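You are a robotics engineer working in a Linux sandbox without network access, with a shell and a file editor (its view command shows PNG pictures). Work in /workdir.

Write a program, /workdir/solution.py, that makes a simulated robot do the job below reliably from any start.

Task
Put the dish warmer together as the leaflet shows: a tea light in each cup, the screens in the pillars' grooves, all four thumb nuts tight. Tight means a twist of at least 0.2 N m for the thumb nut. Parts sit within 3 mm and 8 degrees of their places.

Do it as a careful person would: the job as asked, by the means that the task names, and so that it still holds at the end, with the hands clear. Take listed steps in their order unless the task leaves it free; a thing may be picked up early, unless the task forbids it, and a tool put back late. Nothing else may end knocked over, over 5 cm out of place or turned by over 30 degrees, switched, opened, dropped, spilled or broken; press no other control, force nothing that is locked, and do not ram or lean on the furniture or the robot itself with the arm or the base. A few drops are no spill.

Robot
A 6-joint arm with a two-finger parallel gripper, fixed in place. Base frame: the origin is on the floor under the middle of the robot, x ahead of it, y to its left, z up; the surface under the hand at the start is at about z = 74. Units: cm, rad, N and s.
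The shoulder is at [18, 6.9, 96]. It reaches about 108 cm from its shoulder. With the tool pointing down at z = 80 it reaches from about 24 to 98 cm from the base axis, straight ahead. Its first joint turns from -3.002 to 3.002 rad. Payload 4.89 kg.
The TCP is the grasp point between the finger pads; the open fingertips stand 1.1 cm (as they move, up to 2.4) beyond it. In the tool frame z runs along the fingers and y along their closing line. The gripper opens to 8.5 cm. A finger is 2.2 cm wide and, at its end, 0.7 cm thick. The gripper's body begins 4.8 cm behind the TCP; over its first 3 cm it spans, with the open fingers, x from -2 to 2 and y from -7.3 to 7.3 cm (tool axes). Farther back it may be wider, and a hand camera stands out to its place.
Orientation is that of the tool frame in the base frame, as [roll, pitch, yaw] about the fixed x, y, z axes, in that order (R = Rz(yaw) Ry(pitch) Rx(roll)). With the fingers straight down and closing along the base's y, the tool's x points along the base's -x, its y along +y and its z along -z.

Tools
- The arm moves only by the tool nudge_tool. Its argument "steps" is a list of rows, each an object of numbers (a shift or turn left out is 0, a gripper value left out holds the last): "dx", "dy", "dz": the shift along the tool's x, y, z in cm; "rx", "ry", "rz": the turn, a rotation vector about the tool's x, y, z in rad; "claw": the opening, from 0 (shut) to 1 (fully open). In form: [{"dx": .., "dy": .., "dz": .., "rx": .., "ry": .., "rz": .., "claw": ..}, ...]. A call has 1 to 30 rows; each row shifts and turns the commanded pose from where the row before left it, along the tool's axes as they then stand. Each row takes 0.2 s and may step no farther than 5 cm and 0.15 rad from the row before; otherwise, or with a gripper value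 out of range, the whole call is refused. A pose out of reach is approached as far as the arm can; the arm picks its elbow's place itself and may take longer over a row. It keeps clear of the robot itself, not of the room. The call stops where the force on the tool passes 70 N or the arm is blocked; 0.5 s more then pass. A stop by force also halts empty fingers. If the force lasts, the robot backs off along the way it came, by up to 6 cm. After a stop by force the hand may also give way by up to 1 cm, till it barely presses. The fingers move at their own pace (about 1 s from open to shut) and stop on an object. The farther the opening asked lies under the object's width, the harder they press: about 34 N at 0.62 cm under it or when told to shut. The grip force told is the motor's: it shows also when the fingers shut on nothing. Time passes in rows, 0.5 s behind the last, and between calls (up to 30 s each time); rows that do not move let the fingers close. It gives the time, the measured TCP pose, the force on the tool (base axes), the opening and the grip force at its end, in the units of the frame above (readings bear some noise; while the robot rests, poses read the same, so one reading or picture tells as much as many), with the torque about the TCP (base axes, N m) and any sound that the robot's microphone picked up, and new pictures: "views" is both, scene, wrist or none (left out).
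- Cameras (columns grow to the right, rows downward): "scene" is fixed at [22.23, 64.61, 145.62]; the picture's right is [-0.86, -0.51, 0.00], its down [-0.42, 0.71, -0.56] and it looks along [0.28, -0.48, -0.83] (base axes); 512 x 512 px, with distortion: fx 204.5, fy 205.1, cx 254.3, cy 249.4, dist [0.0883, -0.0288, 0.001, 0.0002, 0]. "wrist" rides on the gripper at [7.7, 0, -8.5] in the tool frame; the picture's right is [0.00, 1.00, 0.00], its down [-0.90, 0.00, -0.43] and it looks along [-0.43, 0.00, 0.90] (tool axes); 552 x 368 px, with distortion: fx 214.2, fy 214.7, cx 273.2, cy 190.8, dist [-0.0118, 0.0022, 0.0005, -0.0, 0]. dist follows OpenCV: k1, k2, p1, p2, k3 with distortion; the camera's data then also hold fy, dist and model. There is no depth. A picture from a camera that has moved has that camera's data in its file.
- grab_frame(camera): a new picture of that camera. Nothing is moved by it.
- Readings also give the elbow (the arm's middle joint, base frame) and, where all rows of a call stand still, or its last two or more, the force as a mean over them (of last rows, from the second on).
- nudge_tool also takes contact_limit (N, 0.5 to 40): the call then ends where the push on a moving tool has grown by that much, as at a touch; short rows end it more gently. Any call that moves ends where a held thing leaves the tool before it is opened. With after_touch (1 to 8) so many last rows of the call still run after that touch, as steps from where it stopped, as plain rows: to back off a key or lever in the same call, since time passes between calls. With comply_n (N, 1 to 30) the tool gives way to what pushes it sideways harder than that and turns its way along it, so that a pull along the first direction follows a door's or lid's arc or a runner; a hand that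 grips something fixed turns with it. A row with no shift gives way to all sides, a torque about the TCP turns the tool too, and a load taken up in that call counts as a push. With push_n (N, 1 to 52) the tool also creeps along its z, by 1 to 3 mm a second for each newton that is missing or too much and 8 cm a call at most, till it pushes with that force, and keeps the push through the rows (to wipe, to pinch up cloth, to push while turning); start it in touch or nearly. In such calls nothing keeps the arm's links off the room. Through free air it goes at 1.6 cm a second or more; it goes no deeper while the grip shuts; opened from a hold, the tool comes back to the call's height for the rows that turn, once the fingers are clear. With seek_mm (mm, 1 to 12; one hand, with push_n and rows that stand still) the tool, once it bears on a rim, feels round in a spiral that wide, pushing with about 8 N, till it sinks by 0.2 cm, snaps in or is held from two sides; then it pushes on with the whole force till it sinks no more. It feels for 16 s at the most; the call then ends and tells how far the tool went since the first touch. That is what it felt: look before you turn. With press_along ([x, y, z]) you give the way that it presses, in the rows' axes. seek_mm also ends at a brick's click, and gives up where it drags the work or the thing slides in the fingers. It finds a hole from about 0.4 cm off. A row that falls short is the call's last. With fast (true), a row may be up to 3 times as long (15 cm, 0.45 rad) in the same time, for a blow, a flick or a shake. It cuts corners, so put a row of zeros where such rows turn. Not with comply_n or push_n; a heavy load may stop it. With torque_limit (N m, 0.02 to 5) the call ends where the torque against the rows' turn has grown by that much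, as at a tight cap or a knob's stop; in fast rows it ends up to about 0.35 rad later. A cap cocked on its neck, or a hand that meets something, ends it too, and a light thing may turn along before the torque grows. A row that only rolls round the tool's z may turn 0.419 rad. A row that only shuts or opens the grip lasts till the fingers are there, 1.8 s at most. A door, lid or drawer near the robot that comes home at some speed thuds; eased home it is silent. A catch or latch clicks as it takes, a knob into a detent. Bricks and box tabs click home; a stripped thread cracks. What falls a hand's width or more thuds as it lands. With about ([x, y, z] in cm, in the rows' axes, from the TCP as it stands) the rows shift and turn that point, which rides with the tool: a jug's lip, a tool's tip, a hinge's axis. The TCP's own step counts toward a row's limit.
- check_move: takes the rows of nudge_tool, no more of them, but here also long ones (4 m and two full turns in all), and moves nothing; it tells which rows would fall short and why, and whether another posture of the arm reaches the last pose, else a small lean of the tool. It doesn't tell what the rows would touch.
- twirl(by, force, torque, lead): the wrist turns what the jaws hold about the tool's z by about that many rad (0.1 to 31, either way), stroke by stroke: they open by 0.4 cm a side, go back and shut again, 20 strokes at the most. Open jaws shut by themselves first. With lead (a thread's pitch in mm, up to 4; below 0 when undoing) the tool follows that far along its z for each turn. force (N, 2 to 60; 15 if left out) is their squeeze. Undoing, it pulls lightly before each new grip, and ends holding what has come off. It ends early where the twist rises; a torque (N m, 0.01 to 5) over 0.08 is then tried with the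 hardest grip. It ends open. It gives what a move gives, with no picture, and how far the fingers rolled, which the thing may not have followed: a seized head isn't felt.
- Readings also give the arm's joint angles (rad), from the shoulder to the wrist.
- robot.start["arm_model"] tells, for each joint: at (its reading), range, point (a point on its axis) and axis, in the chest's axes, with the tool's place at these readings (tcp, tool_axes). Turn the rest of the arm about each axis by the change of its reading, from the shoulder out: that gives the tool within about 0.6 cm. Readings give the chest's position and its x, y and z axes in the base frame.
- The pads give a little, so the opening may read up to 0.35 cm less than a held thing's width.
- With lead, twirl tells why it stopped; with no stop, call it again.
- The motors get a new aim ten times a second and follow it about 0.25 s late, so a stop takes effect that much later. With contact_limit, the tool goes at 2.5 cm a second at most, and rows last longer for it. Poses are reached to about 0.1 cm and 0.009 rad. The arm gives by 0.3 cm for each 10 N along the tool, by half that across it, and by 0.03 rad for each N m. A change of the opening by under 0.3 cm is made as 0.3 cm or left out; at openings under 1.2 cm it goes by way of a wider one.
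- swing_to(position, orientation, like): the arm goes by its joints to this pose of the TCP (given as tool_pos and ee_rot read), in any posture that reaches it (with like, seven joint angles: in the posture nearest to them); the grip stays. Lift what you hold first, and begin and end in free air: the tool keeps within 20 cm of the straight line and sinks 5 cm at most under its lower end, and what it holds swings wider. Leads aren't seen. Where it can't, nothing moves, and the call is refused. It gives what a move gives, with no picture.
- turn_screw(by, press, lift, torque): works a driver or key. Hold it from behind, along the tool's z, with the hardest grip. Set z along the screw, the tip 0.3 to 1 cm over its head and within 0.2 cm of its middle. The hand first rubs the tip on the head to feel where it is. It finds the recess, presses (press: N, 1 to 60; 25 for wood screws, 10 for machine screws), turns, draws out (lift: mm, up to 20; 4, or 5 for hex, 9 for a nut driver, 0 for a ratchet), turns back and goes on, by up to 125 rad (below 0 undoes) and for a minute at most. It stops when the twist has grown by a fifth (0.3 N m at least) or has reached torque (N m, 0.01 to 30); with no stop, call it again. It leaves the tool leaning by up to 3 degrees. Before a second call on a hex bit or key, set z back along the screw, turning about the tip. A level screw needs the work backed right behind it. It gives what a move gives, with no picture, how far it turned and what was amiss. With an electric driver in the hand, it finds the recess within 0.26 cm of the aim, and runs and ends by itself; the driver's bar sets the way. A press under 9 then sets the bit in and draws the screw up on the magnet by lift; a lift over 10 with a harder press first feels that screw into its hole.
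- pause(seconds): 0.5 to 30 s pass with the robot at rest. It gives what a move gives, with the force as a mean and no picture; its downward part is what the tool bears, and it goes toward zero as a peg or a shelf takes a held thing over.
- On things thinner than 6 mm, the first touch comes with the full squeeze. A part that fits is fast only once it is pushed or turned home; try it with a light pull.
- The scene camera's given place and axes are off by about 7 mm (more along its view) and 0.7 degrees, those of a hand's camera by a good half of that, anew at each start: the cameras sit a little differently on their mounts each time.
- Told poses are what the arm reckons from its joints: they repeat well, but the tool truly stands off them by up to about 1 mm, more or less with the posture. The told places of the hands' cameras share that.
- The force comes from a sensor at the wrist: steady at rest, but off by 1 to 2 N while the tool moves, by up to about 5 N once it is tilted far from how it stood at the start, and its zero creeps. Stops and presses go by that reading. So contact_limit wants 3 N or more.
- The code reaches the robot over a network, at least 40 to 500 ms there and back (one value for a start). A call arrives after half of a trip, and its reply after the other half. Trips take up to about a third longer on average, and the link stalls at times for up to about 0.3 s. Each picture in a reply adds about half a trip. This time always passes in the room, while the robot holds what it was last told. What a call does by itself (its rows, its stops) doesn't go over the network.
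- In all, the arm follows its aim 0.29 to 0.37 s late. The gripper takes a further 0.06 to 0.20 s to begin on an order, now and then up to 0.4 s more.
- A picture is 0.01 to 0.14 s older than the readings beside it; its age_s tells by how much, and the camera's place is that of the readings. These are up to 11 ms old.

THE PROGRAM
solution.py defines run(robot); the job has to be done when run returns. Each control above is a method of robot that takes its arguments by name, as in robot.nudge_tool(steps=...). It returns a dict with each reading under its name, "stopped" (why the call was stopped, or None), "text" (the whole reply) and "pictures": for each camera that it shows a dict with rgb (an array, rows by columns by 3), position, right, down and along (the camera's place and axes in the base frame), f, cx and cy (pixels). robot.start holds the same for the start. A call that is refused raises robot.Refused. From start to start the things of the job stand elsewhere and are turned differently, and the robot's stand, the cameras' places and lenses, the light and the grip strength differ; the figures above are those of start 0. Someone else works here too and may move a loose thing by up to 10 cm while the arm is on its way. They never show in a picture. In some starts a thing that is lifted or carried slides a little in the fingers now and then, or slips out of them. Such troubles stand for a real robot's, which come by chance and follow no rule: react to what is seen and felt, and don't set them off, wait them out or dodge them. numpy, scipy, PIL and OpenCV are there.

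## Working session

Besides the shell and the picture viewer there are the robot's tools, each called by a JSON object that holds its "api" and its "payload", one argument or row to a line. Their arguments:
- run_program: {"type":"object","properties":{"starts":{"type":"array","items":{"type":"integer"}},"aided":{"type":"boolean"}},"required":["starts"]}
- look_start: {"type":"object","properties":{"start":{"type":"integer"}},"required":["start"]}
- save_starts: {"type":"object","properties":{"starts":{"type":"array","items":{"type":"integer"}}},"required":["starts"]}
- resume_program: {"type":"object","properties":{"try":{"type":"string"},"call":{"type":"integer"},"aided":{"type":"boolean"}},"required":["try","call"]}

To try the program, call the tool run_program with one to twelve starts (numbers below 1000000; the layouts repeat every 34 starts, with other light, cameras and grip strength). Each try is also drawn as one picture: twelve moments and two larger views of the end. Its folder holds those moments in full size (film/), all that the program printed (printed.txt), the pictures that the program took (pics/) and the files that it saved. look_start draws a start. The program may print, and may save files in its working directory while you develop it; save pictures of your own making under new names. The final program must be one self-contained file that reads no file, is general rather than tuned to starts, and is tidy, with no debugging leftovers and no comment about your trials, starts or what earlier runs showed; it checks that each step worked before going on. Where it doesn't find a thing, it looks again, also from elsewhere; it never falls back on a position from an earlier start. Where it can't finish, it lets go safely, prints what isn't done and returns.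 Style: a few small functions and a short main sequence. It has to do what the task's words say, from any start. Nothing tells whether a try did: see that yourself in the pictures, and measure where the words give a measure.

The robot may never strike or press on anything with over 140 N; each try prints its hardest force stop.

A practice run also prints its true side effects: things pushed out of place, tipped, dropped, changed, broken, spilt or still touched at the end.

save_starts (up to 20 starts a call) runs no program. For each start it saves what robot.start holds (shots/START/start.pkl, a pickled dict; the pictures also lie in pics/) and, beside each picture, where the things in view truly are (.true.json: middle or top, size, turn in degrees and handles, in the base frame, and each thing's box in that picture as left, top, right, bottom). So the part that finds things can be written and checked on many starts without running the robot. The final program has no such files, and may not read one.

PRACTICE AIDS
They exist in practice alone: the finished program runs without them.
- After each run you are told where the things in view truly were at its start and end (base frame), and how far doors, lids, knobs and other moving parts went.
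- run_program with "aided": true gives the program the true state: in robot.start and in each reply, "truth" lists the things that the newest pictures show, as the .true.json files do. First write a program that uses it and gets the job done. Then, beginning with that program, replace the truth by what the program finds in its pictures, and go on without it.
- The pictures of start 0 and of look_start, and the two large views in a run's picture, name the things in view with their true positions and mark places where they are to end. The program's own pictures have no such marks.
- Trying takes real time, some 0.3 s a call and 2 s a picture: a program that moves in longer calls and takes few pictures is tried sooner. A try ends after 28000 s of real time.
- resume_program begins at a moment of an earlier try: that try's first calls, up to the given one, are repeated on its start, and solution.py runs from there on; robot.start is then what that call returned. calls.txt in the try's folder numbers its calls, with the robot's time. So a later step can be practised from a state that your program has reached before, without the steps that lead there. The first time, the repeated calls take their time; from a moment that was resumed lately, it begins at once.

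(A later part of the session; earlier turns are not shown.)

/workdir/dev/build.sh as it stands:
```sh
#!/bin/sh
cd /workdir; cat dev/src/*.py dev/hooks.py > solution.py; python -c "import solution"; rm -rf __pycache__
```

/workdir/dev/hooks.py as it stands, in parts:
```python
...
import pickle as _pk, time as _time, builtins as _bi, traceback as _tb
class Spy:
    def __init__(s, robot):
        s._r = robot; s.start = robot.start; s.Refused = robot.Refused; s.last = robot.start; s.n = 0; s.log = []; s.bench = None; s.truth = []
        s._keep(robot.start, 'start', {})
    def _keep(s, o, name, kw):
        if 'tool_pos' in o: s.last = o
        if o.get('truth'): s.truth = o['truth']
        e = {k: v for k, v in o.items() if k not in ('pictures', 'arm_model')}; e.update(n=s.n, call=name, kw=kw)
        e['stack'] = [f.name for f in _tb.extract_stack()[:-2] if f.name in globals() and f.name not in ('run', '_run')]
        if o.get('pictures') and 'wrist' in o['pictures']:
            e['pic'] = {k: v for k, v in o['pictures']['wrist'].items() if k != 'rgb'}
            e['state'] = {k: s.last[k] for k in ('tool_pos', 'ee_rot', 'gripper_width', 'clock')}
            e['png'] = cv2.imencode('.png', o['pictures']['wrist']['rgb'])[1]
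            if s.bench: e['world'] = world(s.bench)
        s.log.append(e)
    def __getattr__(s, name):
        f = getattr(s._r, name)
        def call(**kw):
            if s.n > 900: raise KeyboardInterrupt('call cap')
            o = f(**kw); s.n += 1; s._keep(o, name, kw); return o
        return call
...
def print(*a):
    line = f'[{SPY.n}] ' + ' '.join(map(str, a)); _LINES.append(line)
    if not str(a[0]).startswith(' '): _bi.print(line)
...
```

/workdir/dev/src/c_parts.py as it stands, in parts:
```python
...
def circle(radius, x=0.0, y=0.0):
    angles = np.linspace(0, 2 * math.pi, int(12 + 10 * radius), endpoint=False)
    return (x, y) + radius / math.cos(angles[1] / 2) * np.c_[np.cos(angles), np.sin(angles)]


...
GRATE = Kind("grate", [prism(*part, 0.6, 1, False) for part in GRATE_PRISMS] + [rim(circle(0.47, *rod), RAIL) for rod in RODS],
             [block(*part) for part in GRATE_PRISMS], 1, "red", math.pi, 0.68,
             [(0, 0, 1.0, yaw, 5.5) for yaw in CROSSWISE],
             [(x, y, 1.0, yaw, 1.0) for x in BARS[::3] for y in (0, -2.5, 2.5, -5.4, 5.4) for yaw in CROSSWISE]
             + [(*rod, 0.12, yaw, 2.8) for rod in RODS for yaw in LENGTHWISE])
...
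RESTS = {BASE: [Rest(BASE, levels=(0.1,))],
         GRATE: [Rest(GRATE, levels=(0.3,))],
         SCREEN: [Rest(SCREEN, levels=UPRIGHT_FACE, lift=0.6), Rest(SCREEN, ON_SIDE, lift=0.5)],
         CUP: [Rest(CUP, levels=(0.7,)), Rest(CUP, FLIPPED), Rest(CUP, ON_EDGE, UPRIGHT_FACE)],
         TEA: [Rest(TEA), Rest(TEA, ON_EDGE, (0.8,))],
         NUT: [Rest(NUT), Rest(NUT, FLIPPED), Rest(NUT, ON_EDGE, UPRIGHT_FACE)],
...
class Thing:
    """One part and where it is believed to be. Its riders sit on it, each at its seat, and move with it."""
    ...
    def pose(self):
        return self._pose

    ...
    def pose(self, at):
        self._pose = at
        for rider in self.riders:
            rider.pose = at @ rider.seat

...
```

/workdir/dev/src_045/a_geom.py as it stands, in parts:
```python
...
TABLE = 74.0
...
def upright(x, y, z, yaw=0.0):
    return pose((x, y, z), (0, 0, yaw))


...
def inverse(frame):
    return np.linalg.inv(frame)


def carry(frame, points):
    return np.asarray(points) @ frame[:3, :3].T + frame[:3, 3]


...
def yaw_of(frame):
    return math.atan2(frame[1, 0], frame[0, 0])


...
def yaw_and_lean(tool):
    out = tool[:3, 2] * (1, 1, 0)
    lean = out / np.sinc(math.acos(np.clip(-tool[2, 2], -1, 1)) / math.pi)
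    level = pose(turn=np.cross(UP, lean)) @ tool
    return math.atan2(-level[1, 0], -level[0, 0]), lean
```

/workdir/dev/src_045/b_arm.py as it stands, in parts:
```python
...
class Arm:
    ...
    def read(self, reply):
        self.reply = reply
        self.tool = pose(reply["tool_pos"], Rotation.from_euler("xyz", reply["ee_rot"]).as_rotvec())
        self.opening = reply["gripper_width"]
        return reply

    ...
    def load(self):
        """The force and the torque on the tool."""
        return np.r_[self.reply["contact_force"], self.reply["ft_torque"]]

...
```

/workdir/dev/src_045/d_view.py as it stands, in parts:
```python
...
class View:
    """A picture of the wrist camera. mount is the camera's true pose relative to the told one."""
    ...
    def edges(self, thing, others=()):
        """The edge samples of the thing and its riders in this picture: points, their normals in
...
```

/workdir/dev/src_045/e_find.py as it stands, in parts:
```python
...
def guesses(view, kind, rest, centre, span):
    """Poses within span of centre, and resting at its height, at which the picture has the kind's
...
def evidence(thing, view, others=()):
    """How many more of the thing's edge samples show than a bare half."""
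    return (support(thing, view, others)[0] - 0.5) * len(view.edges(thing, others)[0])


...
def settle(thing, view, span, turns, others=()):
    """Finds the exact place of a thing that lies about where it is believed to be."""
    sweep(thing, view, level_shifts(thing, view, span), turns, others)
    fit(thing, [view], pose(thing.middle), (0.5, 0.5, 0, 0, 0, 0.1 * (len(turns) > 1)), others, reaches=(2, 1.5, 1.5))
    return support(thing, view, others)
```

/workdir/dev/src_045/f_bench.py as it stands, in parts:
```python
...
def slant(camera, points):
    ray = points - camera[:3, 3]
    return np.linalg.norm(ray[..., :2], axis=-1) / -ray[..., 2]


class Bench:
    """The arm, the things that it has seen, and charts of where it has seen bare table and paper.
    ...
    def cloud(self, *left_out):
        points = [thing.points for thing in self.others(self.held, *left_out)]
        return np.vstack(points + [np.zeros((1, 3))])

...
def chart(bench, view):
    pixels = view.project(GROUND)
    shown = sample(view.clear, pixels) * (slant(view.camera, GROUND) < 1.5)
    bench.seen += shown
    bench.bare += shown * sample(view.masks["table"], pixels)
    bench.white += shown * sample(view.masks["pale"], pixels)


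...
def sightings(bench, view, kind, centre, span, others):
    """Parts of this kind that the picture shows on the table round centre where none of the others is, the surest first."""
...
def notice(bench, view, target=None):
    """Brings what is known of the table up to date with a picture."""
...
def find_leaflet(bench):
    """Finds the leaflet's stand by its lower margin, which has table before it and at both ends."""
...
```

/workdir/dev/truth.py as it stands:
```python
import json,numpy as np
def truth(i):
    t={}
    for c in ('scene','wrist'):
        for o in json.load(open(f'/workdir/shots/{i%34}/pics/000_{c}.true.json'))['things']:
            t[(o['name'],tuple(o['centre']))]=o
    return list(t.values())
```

View /workdir/dev/out/a.jpg

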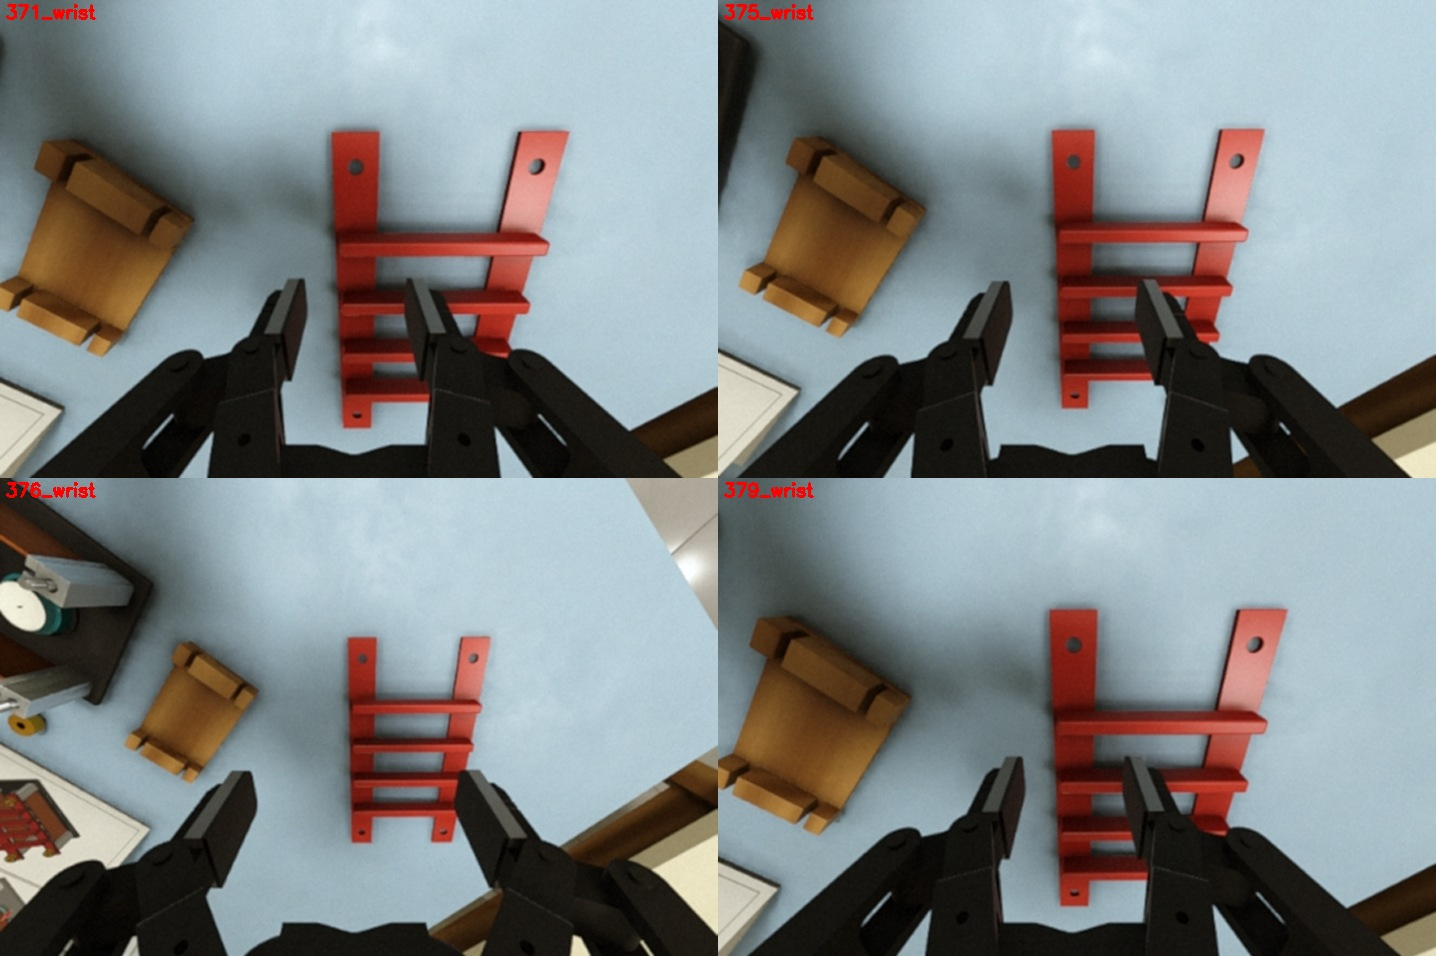

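```bash
cd /workdir && cat dev/src/d_view.py dev/src/e_find.py
```

```text
# ---------------------------------------------------------------- pictures

def ramp(value, zero, one):
    return np.clip((value - zero) / (one - zero), 0, 1)


def sample(image, pixels):
    if not pixels.size:
        return np.zeros(pixels.shape[:-1] + image.shape[2:])
    flat = np.asarray(pixels, np.float32).reshape(-1, pixels.shape[-2], 2)
    found = cv2.remap(image, flat, None, cv2.INTER_LINEAR)
    return found.reshape(pixels.shape[:-1] + image.shape[2:])


def colour_masks(log, clear):
    """How well each pixel matches each colour, judged against the pale blue of the table."""
    def shades(image):
        return image[..., 0] - image[..., 2], image[..., 1] - image[..., ::2].mean(-1), image.mean(-1)
    warm, green, light = shades(log)
    blue = (clear > 0) & (abs(warm + 0.3) < 0.24) & (abs(green - 0.03) < 0.1)
    table = np.median(log[blue], axis=0) if blue.sum() > 500 else np.median(log[clear > 0], axis=0) + (-0.1, 0, 0.1)
    warm, green, light = shades(log - table)
    copper = ramp(warm, 0.7, 1.1) * ramp(green, -0.35, -0.2)
    return {"table": ramp(abs(warm), 0.17, 0.1) * ramp(abs(green), 0.12, 0.07),
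            "teal": ramp(warm, 0.05, -0.15) * ramp(green, 0.08, 0.18),
            "pale": ramp(warm, 0.07, 0.16) * ramp(warm, 0.8, 0.6) * ramp(light, -0.5, -0.25),
            "brass": ramp(warm, 0.45, 0.8) * ramp(green, -0.05, 0.08),
            "copper": copper,
            "rust": copper * ramp(warm / 2 - green, 0.5, 0.65),
            "red": ramp(warm, 0.7, 1.1) * ramp(green, -0.2, -0.35),
            "dark": ramp(light, -0.3, -0.6) * ramp(warm, 0.12, 0.22) * ramp(warm, 1.0, 0.8)}


def edge_field(log):
    """The strength of the edge at each pixel, as a vector at twice the angle of its normal."""
    slope = (cv2.Sobel(log, cv2.CV_32F, 1, 0) + 1j * cv2.Sobel(log, cv2.CV_32F, 0, 1)) / 8
    doubled = (slope * slope).mean(2)
    doubled /= abs(doubled) + 0.03 ** 2
    return np.dstack([doubled.real, doubled.imag]).astype(np.float32)


class View:
    """A picture of the wrist camera. mount is the camera's true pose relative to the told one."""

    def __init__(self, picture, tool, opening, mount):
        self.picture, self.tool = picture, tool
        self.told = pose(picture["position"])
        self.told[:3, :3] = Rotation.from_matrix(np.c_[picture["right"], picture["down"], picture["along"]]).as_matrix()
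        self.camera = self.told @ mount
        rgb = picture["rgb"].astype(np.float32)
        self.light = (rgb / 255) ** 2.2
        self.clear = np.zeros(rgb.shape[:2], np.float32)
        self.clear[3:-3, 3:-3] = 1
        for box in hand_boxes(opening)[:7]:
            corners = self.project(carry(tool, list(itertools.product(*box.T))))
            cv2.fillConvexPoly(self.clear, cv2.convexHull(corners.round().astype(np.int32)), 0)
        log = np.log(cv2.GaussianBlur(rgb, (0, 0), 0.8) + 6)
        self.masks, self.field = colour_masks(log, self.clear), edge_field(log)

    def project(self, points, camera=None):
        local = carry(inverse(self.camera if camera is None else camera), points)
        x, y = (local[..., i] / np.maximum(local[..., 2], 0.01) for i in (0, 1))
        k1, k2, p1, p2, k3 = self.picture["dist"]
        r = np.minimum(x * x + y * y, 4)
        radial = 1 + r * (k1 + r * (k2 + r * k3))
        bent = np.stack([x * radial + 2 * p1 * x * y + p2 * (r + 2 * x * x),
                         y * radial + 2 * p2 * x * y + p1 * (r + 2 * y * y)], -1)
        return bent * (self.picture["f"], self.picture["fy"]) + (self.picture["cx"] - 0.5, self.picture["cy"] - 0.5)

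    def hidden(self, points, things):
        """Which points lie behind a block of one of the things."""
        covered = np.zeros(len(points), bool)
        for thing in things:
            to_part = inverse(thing.pose)
            start = carry(to_part, points)[:, None]
            ray = carry(to_part, self.camera[:3, 3]) - start + 1e-9
            low, high = ((thing.kind.blocks[:, i] + inset - start) / ray for i, inset in ((0, 0.04), (1, -0.04)))
            enter, leave = np.minimum(low, high).max(2), np.maximum(low, high).min(2)
            covered |= ((enter < leave) & (leave > 0) & (enter < 1)).any(1)
        return covered

    def outline(self, thing):
        """Points on the edges that face the camera, each with a second point a little along its edge.
        Edges at the thing's foot are lost in the shadow there."""
        edges = thing.kind.edges
        eye = carry(inverse(thing.pose), self.camera[:3, 3]) - edges[:, :3]
        first, second = ((eye * edges[:, i:i + 3]).sum(1) > 0 for i in (6, 9))
        edges = edges[(first != second) | (first & second & (edges[:, 12] > 0))]
        pairs = carry(thing.pose, np.stack([edges[:, :3], edges[:, :3] + 0.01 * edges[:, 3:6]], 1))
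        return pairs[thing.held | (thing.kind is SHEET or thing.kind is SCREEN and thing.fallen) | (pairs[:, 0, 2] > thing.floor + 0.4)]

    def edges(self, thing, others=()):
        """The edge samples of the thing and its riders in this picture: points, their normals in
        the picture, and the share of them that nothing else covers."""
        pairs = np.vstack([self.outline(thing), *(self.outline(rider)[::3] for rider in thing.riders)])
        pairs = pairs[~self.hidden(pairs[:, 0], [thing, *thing.riders])]
        points, pixels = pairs[:, 0], self.project(pairs)
        tangents = pixels[:, 1] - pixels[:, 0]
        normals = tangents[:, ::-1] * (1, -1) / (np.linalg.norm(tangents, axis=1, keepdims=True) + 1e-9)
        shown = (sample(self.clear, pixels[:, 0]) > 0.9) & ~self.hidden(points, others)
        return points[shown], normals[shown], shown.sum() / max(len(shown), 1)

    def nearest_edges(self, pixels, normals, reach):
        """For each pixel, how far along its normal the likeliest edge lies, and that edge's contrast."""
        steps = np.arange(-reach - 1, reach + 1.01, 0.25)
        lines = pixels[:, None] + steps[:, None] * normals[:, None]
        along = (normals[:, ::-1] * (1, -1))[:, None]
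        profile = sum(sample(self.light, lines + k * along) for k in (-1, 0, 1)) / 3
        profile = cv2.GaussianBlur(profile, (5, 1), 1.2)
        slope = np.linalg.norm(profile[:, 4:] - profile[:, :-4], axis=2)
        contrast = (slope / (np.linalg.norm(profile[:, 2:-2], axis=2) + 0.03))[:, 1:-1]
        before, here, after = slope[:, :-2], slope[:, 1:-1], slope[:, 2:]
        contrast = contrast * ((here >= after) & (here > before))
        offsets = steps[3:-3] + 0.125 * (after - before) / np.maximum(2 * here - before - after, 1e-6)
        best = np.arange(len(pixels)), np.argmax(contrast * np.exp(-(steps[3:-3] / reach) ** 2), axis=1)
        return np.clip(offsets[best], -reach, reach), contrast[best]


def nudged(frame, change):
    """The motion that shifts and turns by change, in the axes of frame."""
    return frame @ pose(change[:3], change[3:]) @ inverse(frame)


def fit(thing, views, frame, doubt, others=(), mount_doubt=(0,) * 6, reaches=(3, 2, 1.5)):
    """Moves the thing so that its edges lie on those in the pictures. doubt is how far it may shift
    and turn in the axes of frame. With mount_doubt the camera's mount is corrected too."""
    doubt = np.r_[doubt, mount_doubt]
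    probes = np.diag(doubt)[doubt > 0] * 1e-3
    start, cameras, total = thing.pose, [view.camera for view in views], np.zeros(len(probes))
    for reach in reaches:
        found = []
        for view in views:
            points, normals, _ = view.edges(thing, others)
            if len(points):
                pixels = view.project(points)
                moves = [view.project(carry(nudged(frame, p[:6]), points), view.camera @ pose(p[6:9], p[9:])) - pixels
                         for p in probes]
                found.append(np.c_[(*view.nearest_edges(pixels, normals, reach), (moves * normals).sum(2).T * 1e3)])
        if not found:
            return
        found = np.vstack(found)
        offsets, contrast, slopes = found[:, 0], found[:, 1], found[:, 2:]
        step = np.zeros(len(probes))
        for width in np.geomspace(reach, 0.5, 6):
            weights = ramp(contrast, 0.03, 0.2) / (1 + ((offsets - slopes @ step) / width) ** 2) ** 2 / 0.5 ** 2
            step = np.linalg.solve(slopes.T * weights @ slopes + np.eye(len(step)), slopes.T * weights @ offsets - total)
        total += step
        change = total @ probes * 1e3
        thing.pose = nudged(frame, change[:6]) @ start
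        for view, camera in zip(views, cameras):
            view.camera = camera @ pose(change[6:9], change[9:])


# ---------------------------------------------------------------- finding parts in a picture

CELL = 0.3


def footprint(thing):
    """The thing's outline from above, as a picture centred on its middle."""
    half = int(np.linalg.norm(thing.kind.size) / 2 / CELL) + 5
    shape = np.zeros((2 * half + 1,) * 2, np.uint8)
    for box in thing.kind.blocks:
        corners = (carry(thing.pose, list(itertools.product(*box.T))) - thing.middle)[:, :2] / CELL + half
        cv2.fillConvexPoly(shape, cv2.convexHull(corners.round().astype(np.int32)), 1)
    return shape


def guesses(view, kind, rest, centre, span):
    """Poses within span of centre, and resting at its height, at which the picture has the kind's
    colour in the kind's outline, each with how well it does, the best first."""
    steps = np.arange(-span - kind.size.max() / 2, span + kind.size.max() / 2, CELL)
    cells = np.dstack([*np.meshgrid(centre[0] + steps, centre[1] + steps), np.zeros((len(steps),) * 2)])
    levels = [view.project(cells + (centre[2] + z) * UP) for z in rest.levels]
    clear = np.min([sample(view.clear, pixels) for pixels in levels], axis=0)
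    colour = np.min([sample(view.masks[kind.colour], pixels) for pixels in levels], axis=0) * clear
    if colour.sum() < 10:
        return []
    things, scores = [Thing(kind, upright(0, 0, centre[2], yaw) @ rest.pose) for yaw in rest.yaws], []
    for thing in things:
        inside = footprint(thing)
        around = cv2.dilate(inside, np.ones((7, 7))) - cv2.dilate(inside, np.ones((3, 3)))
        within, without = (cv2.filter2D(colour, -1, part / part.sum(), borderType=0)
                           / np.maximum(cv2.filter2D(clear, -1, part / part.sum(), borderType=0), 0.6)
                           for part in (inside, around))
        scores.append(within - without)
    score, which = np.max(scores, axis=0), np.argmax(scores, axis=0)
    peaks = np.argwhere((score > 0.2) & (score == cv2.dilate(score, np.ones((9, 9)))))
    peaks = sorted(map(tuple, peaks), key=lambda peak: -score[peak])[:2 * kind.count + 4]
    return [(shifted(things[which[peak]].pose, (cells[peak] - things[which[peak]].middle) * (1, 1, 0)), score[peak])
            for peak in peaks]


def level_shifts(thing, view, span):
    """A grid of shifts up to span, about a pixel apart."""
    step = np.linalg.norm(thing.middle - view.camera[:3, 3]) / view.picture["f"] * 1.3
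    steps = np.linspace(-span, span, 2 * math.ceil(span / step) + 1)
    return np.array(list(itertools.product(steps, steps, [0])))


def sweep(thing, view, shifts, turns=(0,), others=()):
    """Moves the thing by the one of shifts and the one of turns at which most edges agree."""
    start, frame, best = thing.pose, pose(thing.middle), (-1, thing.pose)
    for turn in turns:
        thing.pose = nudged(frame, (0, 0, 0, 0, 0, turn)) @ start
        points, normals, _ = view.edges(thing, others)
        if len(points):
            points, normals = (rows[::len(points) // 200 + 1] for rows in (points, normals))
            doubled = np.c_[normals[:, 0] ** 2 - normals[:, 1] ** 2, 2 * normals.prod(1)]
            scores = (sample(view.field, view.project(points + shifts[:, None])) * doubled).sum(2).mean(1)
            best = max(best, (scores.max(), shifted(thing.pose, shifts[scores.argmax()])), key=lambda b: b[0])
    thing.pose = best[1]


def support(thing, view, others=()):
    """The share of the thing's visible edges that the picture bears out, and the share visible."""
    points, normals, shown = view.edges(thing, others)
    if len(points) < 8:
        return 0.0, 0.0
    pixels = view.project(points)
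    offsets, contrast = view.nearest_edges(pixels, normals, 1.5)
    field = sample(view.field, pixels)
    aligned = np.cos(np.arctan2(field[:, 1], field[:, 0]) - 2 * np.arctan2(normals[:, 1], normals[:, 0]))
    return (ramp(contrast, 0.03, 0.1) * ramp(abs(offsets), 1.3, 0.7) * ramp(aligned, 0.3, 0.7)).mean(), shown


def evidence(thing, view, others=()):
    """How many more of the thing's edge samples show than a bare half."""
    return (support(thing, view, others)[0] - 0.5) * len(view.edges(thing, others)[0])


def coloured(thing, view, others=()):
    """The share of the kind's colour just inside the thing's visible edges, or just inside those of its top."""
    points = view.edges(thing, others)[0]
    top = points[:, 2] > thing.points[:, 2].max() - 0.1
    if top.sum() < 8:
        return 0.0
    inward = (thing.middle - points) * (1, 1, 0)
    pixels = view.project(points + 0.25 * inward / np.linalg.norm(inward, axis=1, keepdims=True))
    shares = sample(view.masks[thing.kind.colour], pixels)
    return max(shares.mean(), shares[top].mean())


def on_table(thing, view, others=()):
    """The share of table among what the picture shows round the thing."""
    inside = footprint(thing)
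    around = cv2.dilate(inside, np.ones((11, 11))) - cv2.dilate(inside, np.ones((9, 9)))
    cells = (np.argwhere(around)[:, ::-1] - len(inside) // 2) * CELL + thing.middle[:2]
    cells = np.c_[cells, np.full(len(cells), TABLE)]
    pixels = view.project(cells)
    shown = sample(view.clear, pixels) * ~view.hidden(cells, [thing, *others])
    return sample(view.masks["table"], pixels) @ shown / (shown.sum() + 1)


def wrong_way_up(thing, view, others=()):
    """Tells whether the picture clearly shows the thing the other way up than believed.
    A tea light is alike at both ends but for its wick, a dark speck that fades with distance.
    A nut's hub may be lost in shade or glare, so not seeing it proves nothing."""
    if thing.kind is NUT and thing.fallen:
        return False
    if thing.kind is not TEA:
        over = thing.turned_over()
        over.held = thing.held
        return evidence(over, view, others) > evidence(thing, view, others) + 8
    eye = view.camera[:3, 3] - thing.middle
    facing = eye @ thing.pose[:3, 2] / np.linalg.norm(eye)
    grey = cv2.GaussianBlur(view.light.mean(2), (0, 0), 0.6) + 1e-3
    specks = grey / cv2.morphologyEx(grey, cv2.MORPH_CLOSE, np.ones((7, 7)))
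    centre = [(x, y, np.sign(facing)) for x, y in itertools.product(np.arange(-0.4, 0.41, 0.05), repeat=2)]
    darkest = sample(specks, view.project(carry(thing.pose, TEA.middle + centre))).min()
    faintest = 0.75 + 0.028 * (np.linalg.norm(eye) - 13)
    return facing > 0.25 and darkest > faintest or facing < -0.25 and darkest < min(faintest, 0.85)


def settle(thing, view, span, turns, others=()):
    """Finds the exact place of a thing that lies about where it is believed to be."""
    sweep(thing, view, level_shifts(thing, view, span), turns, others)
    fit(thing, [view], pose(thing.middle), (0.5, 0.5, 0, 0, 0, 0.1 * (len(turns) > 1)), others, reaches=(2, 1.5, 1.5))
    return support(thing, view, others)
```

```bash
cd /workdir && cat > dev/pv.py <<'EOF'
exec(open('/workdir/dev/dv.py').read())
import json,os
def pics(run):
    d=sorted(glob.glob(f'/workdir/runs/{run}*'))[0]
    return {int(os.path.basename(f)[:3] if os.path.basename(f)[3]=='_' else os.path.basename(f)[:4]):f for f in sorted(glob.glob(d+'/pics/*_wrist.json'))}
_ON=pose((7.7,0,-8.5)); _ON[:3,:3]=Rotation.from_matrix(np.c_[[0,1,0],[-0.9026,0,-0.4305],[-0.4305,0,0.9026]]).as_matrix()
def pview(f,opening=8.5,mount=np.eye(4)):
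    j=json.load(open(f)); j['rgb']=cv2.imread(f[:-5]+'.png')[:,:,::-1].copy()
    c=pose(j['position']); c[:3,:3]=Rotation.from_matrix(np.c_[j['right'],j['down'],j['along']]).as_matrix()
    return View(j,c@inverse(_ON),opening,mount)
EOF
cat > dev/q.py <<'EOF'
exec(open('/workdir/dev/pv.py').read())
P=pics('046_start81')
true=upright(103.1,7.5,TABLE,math.radians(175))
for n,f in P.items():
    if n<45 or n>294 and n<312:
        v=pview(f); t=Thing(GRATE,true); sh=v.edges(t)[2]
        if sh>0.1:
            s=sightings(Bench.__new__(Bench),v,GRATE,v.tool[:3,3],40,[]) if 0 else None
            out=[]
            for g,l in guesses(v,GRATE,RESTS[GRATE][0],(*v.tool[:2,3],TABLE),40)[:4]:
                th=Thing(GRATE,g); sc,shown=settle(th,v,1.5,RESTS[GRATE][0].turns)
                out.append(f'{carry(inverse(true),th.pose[:3,3])[:2].round(1)} l{l:.2f} s{sc:.2f} sh{shown:.2f} ev{evidence(th,v):.0f}')
            print(n,round(sh,2),round(float(slant(v.camera,t.middle)),2),out)
EOF
python3 dev/q.py
```

```text
0 0.15 1.82 ['[ 2.6 -0.7] l0.21 s0.36 sh0.21 ev-10', '[12.6 -0.8] l0.21 s0.08 sh0.43 ev-61', '[12.6  0.3] l0.21 s0.08 sh0.45 ev-63', '[ 8.1 -0.3] l0.21 s0.13 sh0.33 ev-40']
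1 0.87 1.58 ['[-0.3 -1.1] l0.63 s0.51 sh0.86 ev4', '[-4. -1.] l0.58 s0.45 sh0.83 ev-15', '[ 4.2 -0.9] l0.56 s0.38 sh0.83 ev-32', '[-8.6 -0.8] l0.52 s0.36 sh0.81 ev-38']
2 0.35 1.39 ['[ 0.1 -0.9] l0.51 s0.58 sh0.29 ev8', '[-4.5 -0.5] l0.48 s0.35 sh0.35 ev-18', '[-9.1 -0.7] l0.40 s0.26 sh0.37 ev-30', '[ 4.7 -0.3] l0.39 s0.38 sh0.29 ev-12']
5 0.89 0.78 ['[-4.6 -0.6] l0.69 s0.62 sh0.72 ev30', '[-9.2 -0.7] l0.66 s0.55 sh0.56 ev10', '[ 0.  -0.5] l0.60 s0.76 sh0.90 ev81', '[ 4.6 -0.4] l0.45 s0.51 sh0.95 ev5']
7 0.96 0.6 ['[-0.1 -0.2] l0.83 s0.75 sh0.97 ev90', '[ 4.4 -0.1] l0.66 s0.54 sh1.00 ev14', '[-4.7 -0.3] l0.66 s0.54 sh0.92 ev12', '[ 9.  -0.1] l0.51 s0.40 sh1.00 ev-38']
11 1.0 0.59 ['[-0.1 -0.3] l0.77 s0.75 sh1.00 ev87', '[-4.7 -0.4] l0.63 s0.47 sh1.00 ev-9', '[ 4.5 -0.3] l0.60 s0.48 sh1.00 ev-7', '[-9.3 -0.5] l0.48 s0.36 sh1.00 ev-50']
14 1.0 1.07 ['[ 0.1 -0.7] l0.63 s0.73 sh1.00 ev81', '[-4.5 -0.8] l0.58 s0.50 sh1.00 ev-1', '[-9.1 -0.8] l0.50 s0.36 sh0.99 ev-48', '[  0.2 -11.5] l0.46 s0.31 sh0.53 ev-36']
16 0.27 1.06 ['[ 6.5 -0.5] l0.42 s0.19 sh0.51 ev-55', '[ 2.1 -0.5] l0.42 s0.25 sh0.37 ev-32', '[-0.3 -0.5] l0.37 s0.61 sh0.25 ev10', '[11.  -0.4] l0.34 s0.16 sh0.61 ev-72']
17 0.88 0.8 ['[-0.2 -0.1] l0.85 s0.75 sh0.88 ev77', '[ 4.3 -0.1] l0.69 s0.51 sh0.95 ev2', '[-4.8 -0.2] l0.69 s0.55 sh0.80 ev13', '[-9.2 -0.4] l0.57 s0.35 sh0.69 ev-34']
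25 0.13 1.8 []
35 0.16 1.15 []
37 0.54 1.45 ['[ 0.1 -0.9] l0.66 s0.61 sh0.50 ev19', '[ 2.8 -0.5] l0.54 s0.36 sh0.50 ev-24', '[-4.6 -0.6] l0.53 s0.37 sh0.54 ev-24', '[ 6.9 -0.4] l0.43 s0.23 sh0.49 ev-45']
40 0.8 1.25 ['[ 0.1 -0.7] l0.73 s0.64 sh0.76 ev37', '[-4.5 -0.8] l0.63 s0.43 sh0.81 ev-19', '[ 4.6 -0.6] l0.56 s0.49 sh0.72 ev-4', '[-9.1 -0.6] l0.49 s0.26 sh0.89 ev-73']
42 0.84 1.26 ['[ 0.1 -0.6] l0.72 s0.52 sh0.81 ev6', '[-4.5 -0.7] l0.65 s0.39 sh0.78 ev-29', '[ 4.6 -0.5] l0.57 s0.45 sh0.76 ev-13', '[-9.2 -0.8] l0.52 s0.28 sh0.81 ev-61']
296 0.47 1.68 ['[ 4.7 -0.2] l0.67 s0.51 sh0.54 ev1', '[ 9.2 -0.1] l0.67 s0.49 sh0.48 ev-1', '[ 0.2 -0.3] l0.66 s0.70 sh0.48 ev33', '[13.8 -0. ] l0.47 s0.35 sh0.43 ev-23']
297 0.62 1.5 ['[ 0.2 -0.8] l0.70 s0.48 sh0.65 ev-3', '[-4.5 -0.8] l0.65 s0.36 sh0.51 ev-24', '[ 4.6 -0.6] l0.55 s0.36 sh0.69 ev-33', '[ 9.2 -0.4] l0.48 s0.30 sh0.70 ev-50']
299 0.38 1.58 ['[ 0.2 -0.7] l0.54 s0.46 sh0.32 ev-4', '[-4.1 -0.7] l0.49 s0.32 sh0.42 ev-25', '[ 4.8 -0.1] l0.43 s0.46 sh0.25 ev-4', '[-9.  -0.5] l0.39 s0.27 sh0.40 ev-31']
303 0.83 0.92 ['[ 0.1 -0.1] l0.58 s0.44 sh0.84 ev-21', '[-3.9 -0.1] l0.52 s0.41 sh0.63 ev-22', '[ 4.6 -0. ] l0.49 s0.35 sh0.86 ev-52', '[9.1 0. ] l0.42 s0.31 sh0.77 ev-60']
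307 0.89 0.82 ['[ 0.1 -0.1] l0.57 s0.49 sh0.89 ev-5', '[4.6 0. ] l0.51 s0.39 sh0.88 ev-41', '[-4.6 -0.1] l0.49 s0.44 sh0.74 ev-17', '[9.2 0.1] l0.43 s0.37 sh0.79 ev-40']
308 0.94 0.68 ['[-0.  -0.2] l0.73 s0.62 sh0.94 ev46', '[-4.7 -0.2] l0.62 s0.47 sh0.94 ev-11', '[ 4.5 -0.1] l0.58 s0.44 sh0.95 ev-23', '[-9.3 -0.3] l0.45 s0.36 sh0.94 ev-52']
309 0.68 1.33 ['[ 0.1 -0.7] l0.71 s0.65 sh0.62 ev33', '[-4.5 -0.8] l0.58 s0.41 sh0.68 ev-21', '[ 4.6 -0.5] l0.52 s0.49 sh0.56 ev-2', '[-9.1 -0.6] l0.41 s0.26 sh0.75 ev-63']
311 0.83 0.92 ['[ 0.1 -0.1] l0.58 s0.45 sh0.83 ev-17', '[-3.8 -0.1] l0.52 s0.42 sh0.63 ev-18', '[ 4.6 -0. ] l0.49 s0.35 sh0.86 ev-50', '[9.1 0. ] l0.42 s0.33 sh0.77 ev-52']
```

View /workdir/runs/046_start83/film.png

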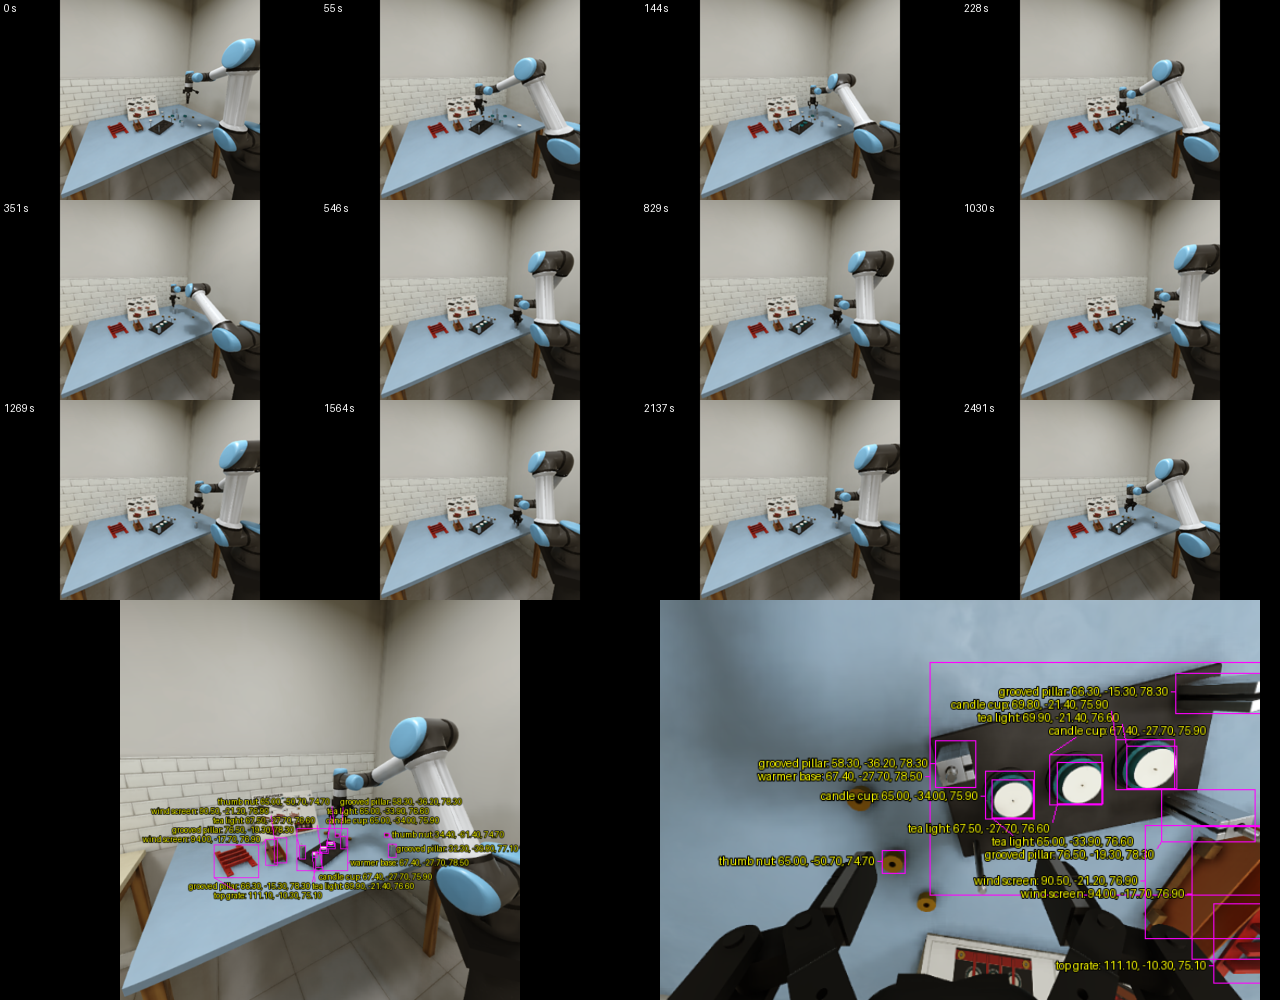

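```bash
cd /workdir && cat > dev/q.py <<'EOF'
exec(open('/workdir/dev/pv.py').read())
P=pics(sys.argv[1]); lo,hi=int(sys.argv[2]),int(sys.argv[3])
for n,f in P.items():
    if lo<=n<=hi:
        v=pview(f); y,l=yaw_and_lean(v.tool); print(n,v.tool[:3,3].round(1),round(y,2),round(float(np.linalg.norm(l)),2),end=' | ')
EOF
python3 dev/q.py 046_start83 150 420
```

```text
153 [ 68.4 -24.7  92. ] 1.2 0.01 | 154 [ 69.7 -21.3  82.2] 1.2 0.0 | 159 [ 69.8 -21.3  86.1] 1.2 0.0 | 160 [ 71.8 -21.5  87.9] -0.1 0.0 | 163 [ 46.8 -35.4  86.7] -0.07 0.0 | 166 [ 46.8 -35.4  79.6] -0.1 0.0 | 169 [ 68.4 -24.8  94.6] 1.21 0.0 | 171 [ 66.3 -14.9  91.2] 1.21 0.0 | 177 [ 66.3 -14.9  87.8] 1.21 0.0 | 178 [ 68.2 -15.4  88. ] -0.09 0.0 | 181 [ 53.6 -52.3  86.6] -0.54 0.0 | 184 [ 53.6 -52.3  79.7] -0.54 0.0 | 187 [ 68.4 -24.8  94.6] 1.2 0.0 | 189 [ 76.5 -18.8  91.2] 1.2 0.0 | 195 [ 76.6 -19.   87.8] 1.2 0.0 | 196 [ 78.4 -19.3  88. ] -0.09 0.0 | 199 [ 61.9 -66.6  86.7] 0.45 0.0 | 202 [ 61.8 -66.4  79.7] 0.43 0.0 | 205 [ 62.8 -57.7  91.7] -0.14 0.0 | 208 [ 62.8 -57.6  98.7] -0.14 0.0 | 210 [ 65.8 -58.1  93.9] -0.14 0.0 | 211 [ 70.1 -28.9 101. ] -0.43 0.0 | 212 [ 69.2 -16.   90. ] -0.25 0.0 | 213 [ 79.3 -19.9  90. ] -0.27 0.0 | 215 [ 57.3 -72.   86.7] 0.62 0.0 | 219 [ 57.3 -72.   79.7] 0.61 0.01 | 222 [ 66.2 -30.4  94.6] -1.93 0.0 | 223 [ 58.1 -36.2  91.3] -1.93 0.0 | 229 [ 58.2 -36.3  87.9] -1.93 0.01 | 231 [ 56.2 -35.8  87.9] 3.05 0.0 | 233 [ 62.3 -65.1  81.6] -2.25 0.78 | 236 [ 65.4 -61.2  76.6] -2.24 0.78 | 239 [ 32.9 -35.7  85. ] -2.36 0.79 | 243 [ 36.4 -32.2  83.9] -2.36 0.79 | 244 [ 31.9 -37.   86.7] -0.79 0.0 | 247 [ 31.9 -37.   79.7] -0.8 0.0 | 248 [ 31.9 -37.   85.7] -2.35 0.0 | 252 [ 31.9 -36.9  86.7] -2.35 0.0 | 253 [ 31.9 -36.9  86.6] -2.36 0.0 | 256 [ 31.8 -36.9  79.7] -2.35 0.0 | 257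 [ 31.9 -37.   85.7] -2.35 0.0 | 260 [ 31.9 -37.   86.7] -2.35 0.0 | 261 [ 31.9 -37.   86.7] -2.35 0.0 | 265 [ 31.9 -36.9  79.7] -2.36 0.0 | 266 [ 31.9 -36.9  85.7] -2.36 0.0 | 269 [ 31.9 -36.9  86.7] -2.36 0.0 | 270 [ 31.8 -37.   86.7] -2.36 0.0 | 273 [ 31.8 -37.   79.7] -2.36 0.0 | 274 [ 31.9 -37.   85.7] -2.35 0.0 | 277 [ 31.8 -37.   86.6] -2.35 0.0 | 279 [ 31.9 -37.   86.7] -2.35 0.0 | 282 [ 31.9 -37.   79.7] -2.35 0.0 | 283 [ 31.9 -37.   85.7] -2.35 0.0 | 286 [ 32.  -37.   86.7] -2.35 0.0 | 287 [ 32.  -37.   86.7] -2.35 0.0 | 290 [ 31.9 -36.9  79.7] -2.35 0.0 | 291 [ 31.9 -37.   85.7] -2.35 0.0 | 295 [ 31.9 -36.9  86.7] -2.35 0.0 | 296 [ 31.9 -36.9  86.7] -2.35 0.0 | 299 [ 31.9 -36.9  79.8] -2.36 0.0 | 300 [ 31.9 -37.   85.8] -2.36 0.0 | 303 [ 31.9 -37.   86.8] -2.36 0.0 | 304 [ 31.9 -36.9  86.8] -2.36 0.0 | 307 [ 31.8 -37.   79.7] -2.36 0.0 | 309 [ 31.8 -36.9  85.7] -2.35 0.0 | 312 [ 31.9 -37.   86.7] -2.35 0.0 | 313 [ 31.9 -36.9  86.8] -2.35 0.0 | 316 [ 31.9 -37.   79.7] -2.35 0.0 | 317 [ 32.  -37.   85.8] -2.35 0.0 | 320 [ 32.  -37.   86.7] -2.35 0.0 | 322 [ 32.  -37.   93.7] -2.35 0.0 | 323 [ 29.8 -39.1  93.9] -2.35 0.0 | 325 [ 70.2 -28.8 100.9] -0.42 0.0 | 326 [ 69.2 -16.   90. ] -0.25 0.01 | 327 [ 79.3 -19.9  90. ] -0.26 0.0 | 328 [ 60.7 -37.8  90. ] -0.6 0.0 | 330 [ 32.  -37.   86.7] -2.35 0.0 | 333 [ 32.  -37.   79.7] -2.35 0.0 | 334 [ 32.  -37.   85.8] -2.35 0.0 | 337 [ 32.  -37.1  86.7] -2.35 0.0 | 339 [ 32.  -37.   86.8] -2.35 0.0 | 342 [ 31.9 -37.1  79.7] -2.35 0.0 | 343 [ 31.9 -37.1  85.8] -2.35 0.0 | 346 [ 31.9 -37.1  86.7] -2.35 0.0 | 347 [ 31.9 -37.   86.7] -2.36 0.0 | 350 [ 31.9 -37.   79.7] -2.35 0.0 | 351 [ 31.9 -37.   85.8] -2.35 0.0 | 354 [ 31.9 -37.1  86.7] -2.35 0.0 | 356 [ 31.9 -37.   86.7] -2.35 0.0 | 359 [ 31.8 -37.   79.7] -2.35 0.0 | 360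 [ 31.9 -37.   85.8] -2.35 0.0 | 363 [ 31.9 -37.   86.7] -2.35 0.0 | 364 [ 31.9 -37.   86.7] -2.35 0.0 | 367 [ 31.9 -36.9  79.7] -2.35 0.0 | 368 [ 32.  -37.1  85.7] -2.35 0.0 | 371 [ 32.  -37.   86.7] -2.35 0.0 | 372 [ 31.9 -37.   86.7] -2.36 0.0 | 376 [ 31.9 -37.1  79.7] -2.35 0.0 | 377 [ 31.9 -37.   85.8] -2.35 0.0 | 380 [ 31.9 -37.   86.7] -2.35 0.0 | 381 [ 31.9 -36.9  86.7] -2.36 0.0 | 384 [ 31.9 -37.   79.7] -2.35 0.0 | 385 [ 31.9 -37.1  85.7] -2.35 0.0 | 388 [ 31.9 -37.   86.7] -2.35 0.0 | 389 [ 31.9 -37.   86.7] -2.35 0.0 | 393 [ 31.9 -37.   79.7] -2.35 0.0 | 394 [ 31.9 -37.   85.8] -2.35 0.0 | 397 [ 31.9 -37.1  86.7] -2.35 0.0 | 398 [ 31.9 -37.   86.8] -2.35 0.0 | 401 [ 31.9 -37.   79.7] -2.35 0.0 | 402 [ 31.9 -37.1  85.7] -2.36 0.01 | 405 [ 31.9 -37.1  86.7] -2.36 0.01 | 406 [ 31.9 -36.9  86.8] -2.36 0.01 | 409 [ 31.9 -37.   79.7] -2.36 0.0 | 410 [ 31.9 -37.1  85.7] -2.35 0.01 | 414 [ 31.9 -37.   86.7] -2.35 0.01 | 416 [ 31.9 -36.9  93.6] -2.35 0.01 | 417 [ 29.8 -39.   94.1] -2.35 0.01 | 418 [ 70.1 -28.7 100.8] -0.43 0.01 | 419 [ 69.1 -15.9  89.9] -0.25 0.0 | 420 [ 79.3 -19.9  89.9] -0.26 0.01 | 
```

```bash
cd /workdir && cat > dev/q2.py <<'EOF'
exec(open('/workdir/dev/pv.py').read())
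P=pics('046_start83')
class R: start=dict(tool_pos=[40,-20,100],ee_rot=[3.14,0,3.14],gripper_width=8.5)
b=Bench(R())
for n,f in P.items():
    if n<40:
        v=pview(f); print(n,v.tool[:3,3].round(1))
        if v.tool[2,3]>103.5 or n==0:
            chart(b,v); notice(b,v)
find_leaflet(b)
for t in b.things: print(t.kind.name,t.pose[:3,3].round(1),round(math.degrees(yaw_of(t.pose))))
paper=(b.white-b.bare)/np.maximum(b.seen,1)
im=cv2.cvtColor(np.uint8(np.clip(paper*127+127,0,255)),cv2.COLOR_GRAY2BGR); im=cv2.resize(im,None,fx=5,fy=5,interpolation=0)
for p in b.cloud(): cv2.circle(im,(int((p[0]+.5)*5),int((p[1]+125.5)*5)),1,(0,0,255),-1)
cv2.imwrite('dev/out/a.jpg',im[150:800][::-1])
pickle.dump(b.things[-1].pose,open('dev/out/leaf.pkl','wb'))
EOF
python3 dev/q2.py; grep -h "leaflet" -r runs/0*_start49/*.txt runs/0*start15/*.txt 2>/dev/null | head; cat dev/layouts.py | head -20; ls shots | head -50 | tr '\n' ' '
```

```text
0 [ 41.7 -35.3 103. ]
1 [ 71.6 -34.1 103.9]
2 [ 64.5 -60.3 104. ]
4 [ 40.8 -35.8 104. ]
5 [ 78.9 -11.7 103.9]
7 [ 88.9 -13.4 104. ]
8 [ 89.9   0.  104. ]
10 [ 54.1 -68.8 104. ]
12 [ 70.2 -28.5 103. ]
13 [ 73.8 -20.3  96. ]
15 [ 66.5 -36.8  96. ]
16 [ 66.9 -30.3  92. ]
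18 [ 64.4 -27.7  96. ]
19 [ 64.4 -27.6  88. ]
20 [ 64.1 -25.8  90. ]
22 [ 70.2 -28.5  88. ]
23 [ 69.3 -25.   92. ]
25 [ 65.7 -24.8  96. ]
28 [ 47.9 -44.6  83.8]
32 [ 47.9 -44.6  76.8]
35 [ 66.3 -30.3  91.8]
37 [ 64.9 -33.9  80.9]
base [ 67.4 -27.4  74. ] 69
cup [ 44.7 -62.4  74. ] 0
cup [ 48.2 -44.6  74. ] 0
thumb nut [ 34.6 -61.7  74. ] 0
thumb nut [ 56.3 -48.   74. ] 0
thumb nut [ 73.  -51.6  74. ] 0
pillar [ 47.  -35.5  74. ] 174
pillar [ 53.7 -52.6  74. ] 151
tea light [ 28.9 -40.9  74. ] 0
cup [ 60.9 -57.7  74. ] 0
thumb nut [ 64.6 -53.1  74. ] 0
pillar [ 57.5 -72.1  74. ] -142
pillar [ 61.9 -66.6  74. ] -154
tea light [ 84.7 -34.9  74. ] 0
tea light [ 77.7 -64.6  74. ] 0
screen [ 94.4 -17.4  74.6] 135
grate [111.2  -9.9  74. ] 147
screen [ 90.  -20.1  74.6] 135
rack [ 92.2 -18.7  74. ] 135
leaflet [ 95. -42.  74.] -49
import sys; sys.path.insert(0,'dev')
from truth import *
import cv2
ims=[];S=2.2
col={'warmer base':(60,60,60),'candle cup':(130,130,0),'tea light':(180,180,180),'grooved pillar':(255,0,0),'wind screen':(0,100,220),'top grate':(0,0,220),'thumb nut':(0,190,220)}
sz=set()
for i in range(34):
    T=truth(i); im=np.full((230,300,3),255,np.uint8)
    scr=[o for o in T if o['name']=='wind screen']; b=[o for o in T if o['name']=='warmer base'][0]; g=[o for o in T if o['name']=='top grate'][0]
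    a=np.radians(scr[0]['yaw']); u=np.array([np.cos(a),np.sin(a)]); v=np.array([-u[1],u[0]])
    P=lambda p:(int(160-S*((p-np.array(scr[0]['centre'][:2]))@v+18)),int(220-S*(p@u)))
    cv2.circle(im,P(np.array([6.,0])),int(91*S),(0,200,0),1);cv2.circle(im,P(np.array([6.,0])),4,(0,200,0),-1)
    for o in T:
        sz.add((o['name'],tuple(o['size']),tuple(o['foot_top_z']),o['tilt']))
        c=np.array(o['centre'][:2]);y=np.radians(o['yaw']);e=np.array([np.cos(y),np.sin(y)]);f=np.array([-e[1],e[0]])
        pts=[P(c+e*o['size'][0]/2*sx+f*o['size'][1]/2*sy) for sx,sy in((1,1),(1,-1),(-1,-1),(-1,1))]
        cv2.polylines(im,[np.array(pts)],True,col[o['name']],1,cv2.LINE_AA)
    cv2.putText(im,str(i),(5,20),0,0.6,(0,0,0),2); cv2.rectangle(im,(0,0),(299,229),(0,0,0)); ims.append(im)
    c=np.array(b['centre'][:2]);y=np.radians(b['yaw']);e=np.array([np.cos(y),np.sin(y)]);f=np.array([-e[1],e[0]])
    d=lambda p:round(float(np.hypot(p[0]-6,p[1])),1)
0 1 10 11 12 13 14 15 16 17 18 19 2 20 21 22 23 24 25 26 27 28 29 3 30 31 32 33 4 5 6 7 8 9 
```

View /workdir/dev/out/a.jpg

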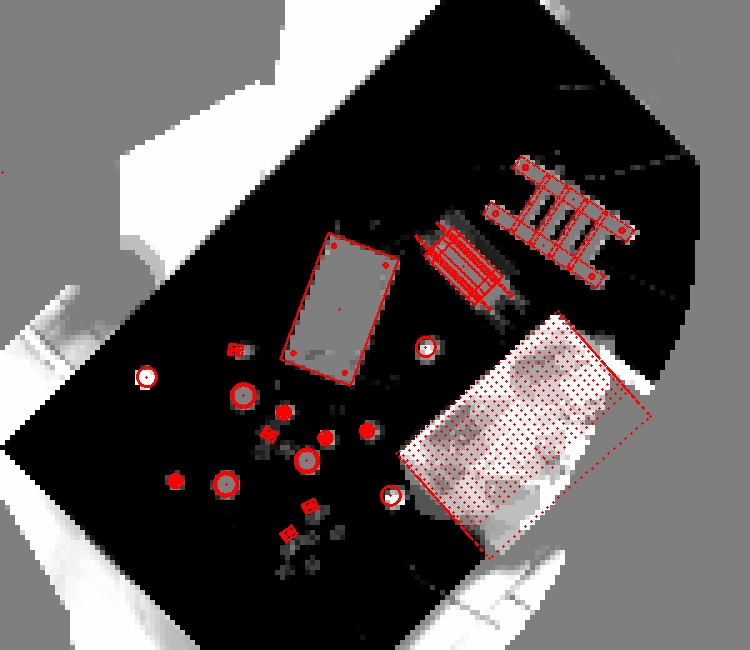

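```bash
cd /workdir && sed -i 's/if s.n > 900:/if s.n > CAP:/; s/^class Spy:/CAP = 900\nclass Spy:/' dev/hooks.py && sh dev/build.sh && echo "CAP = 260" >> solution.py
```

```text
(no output)
```

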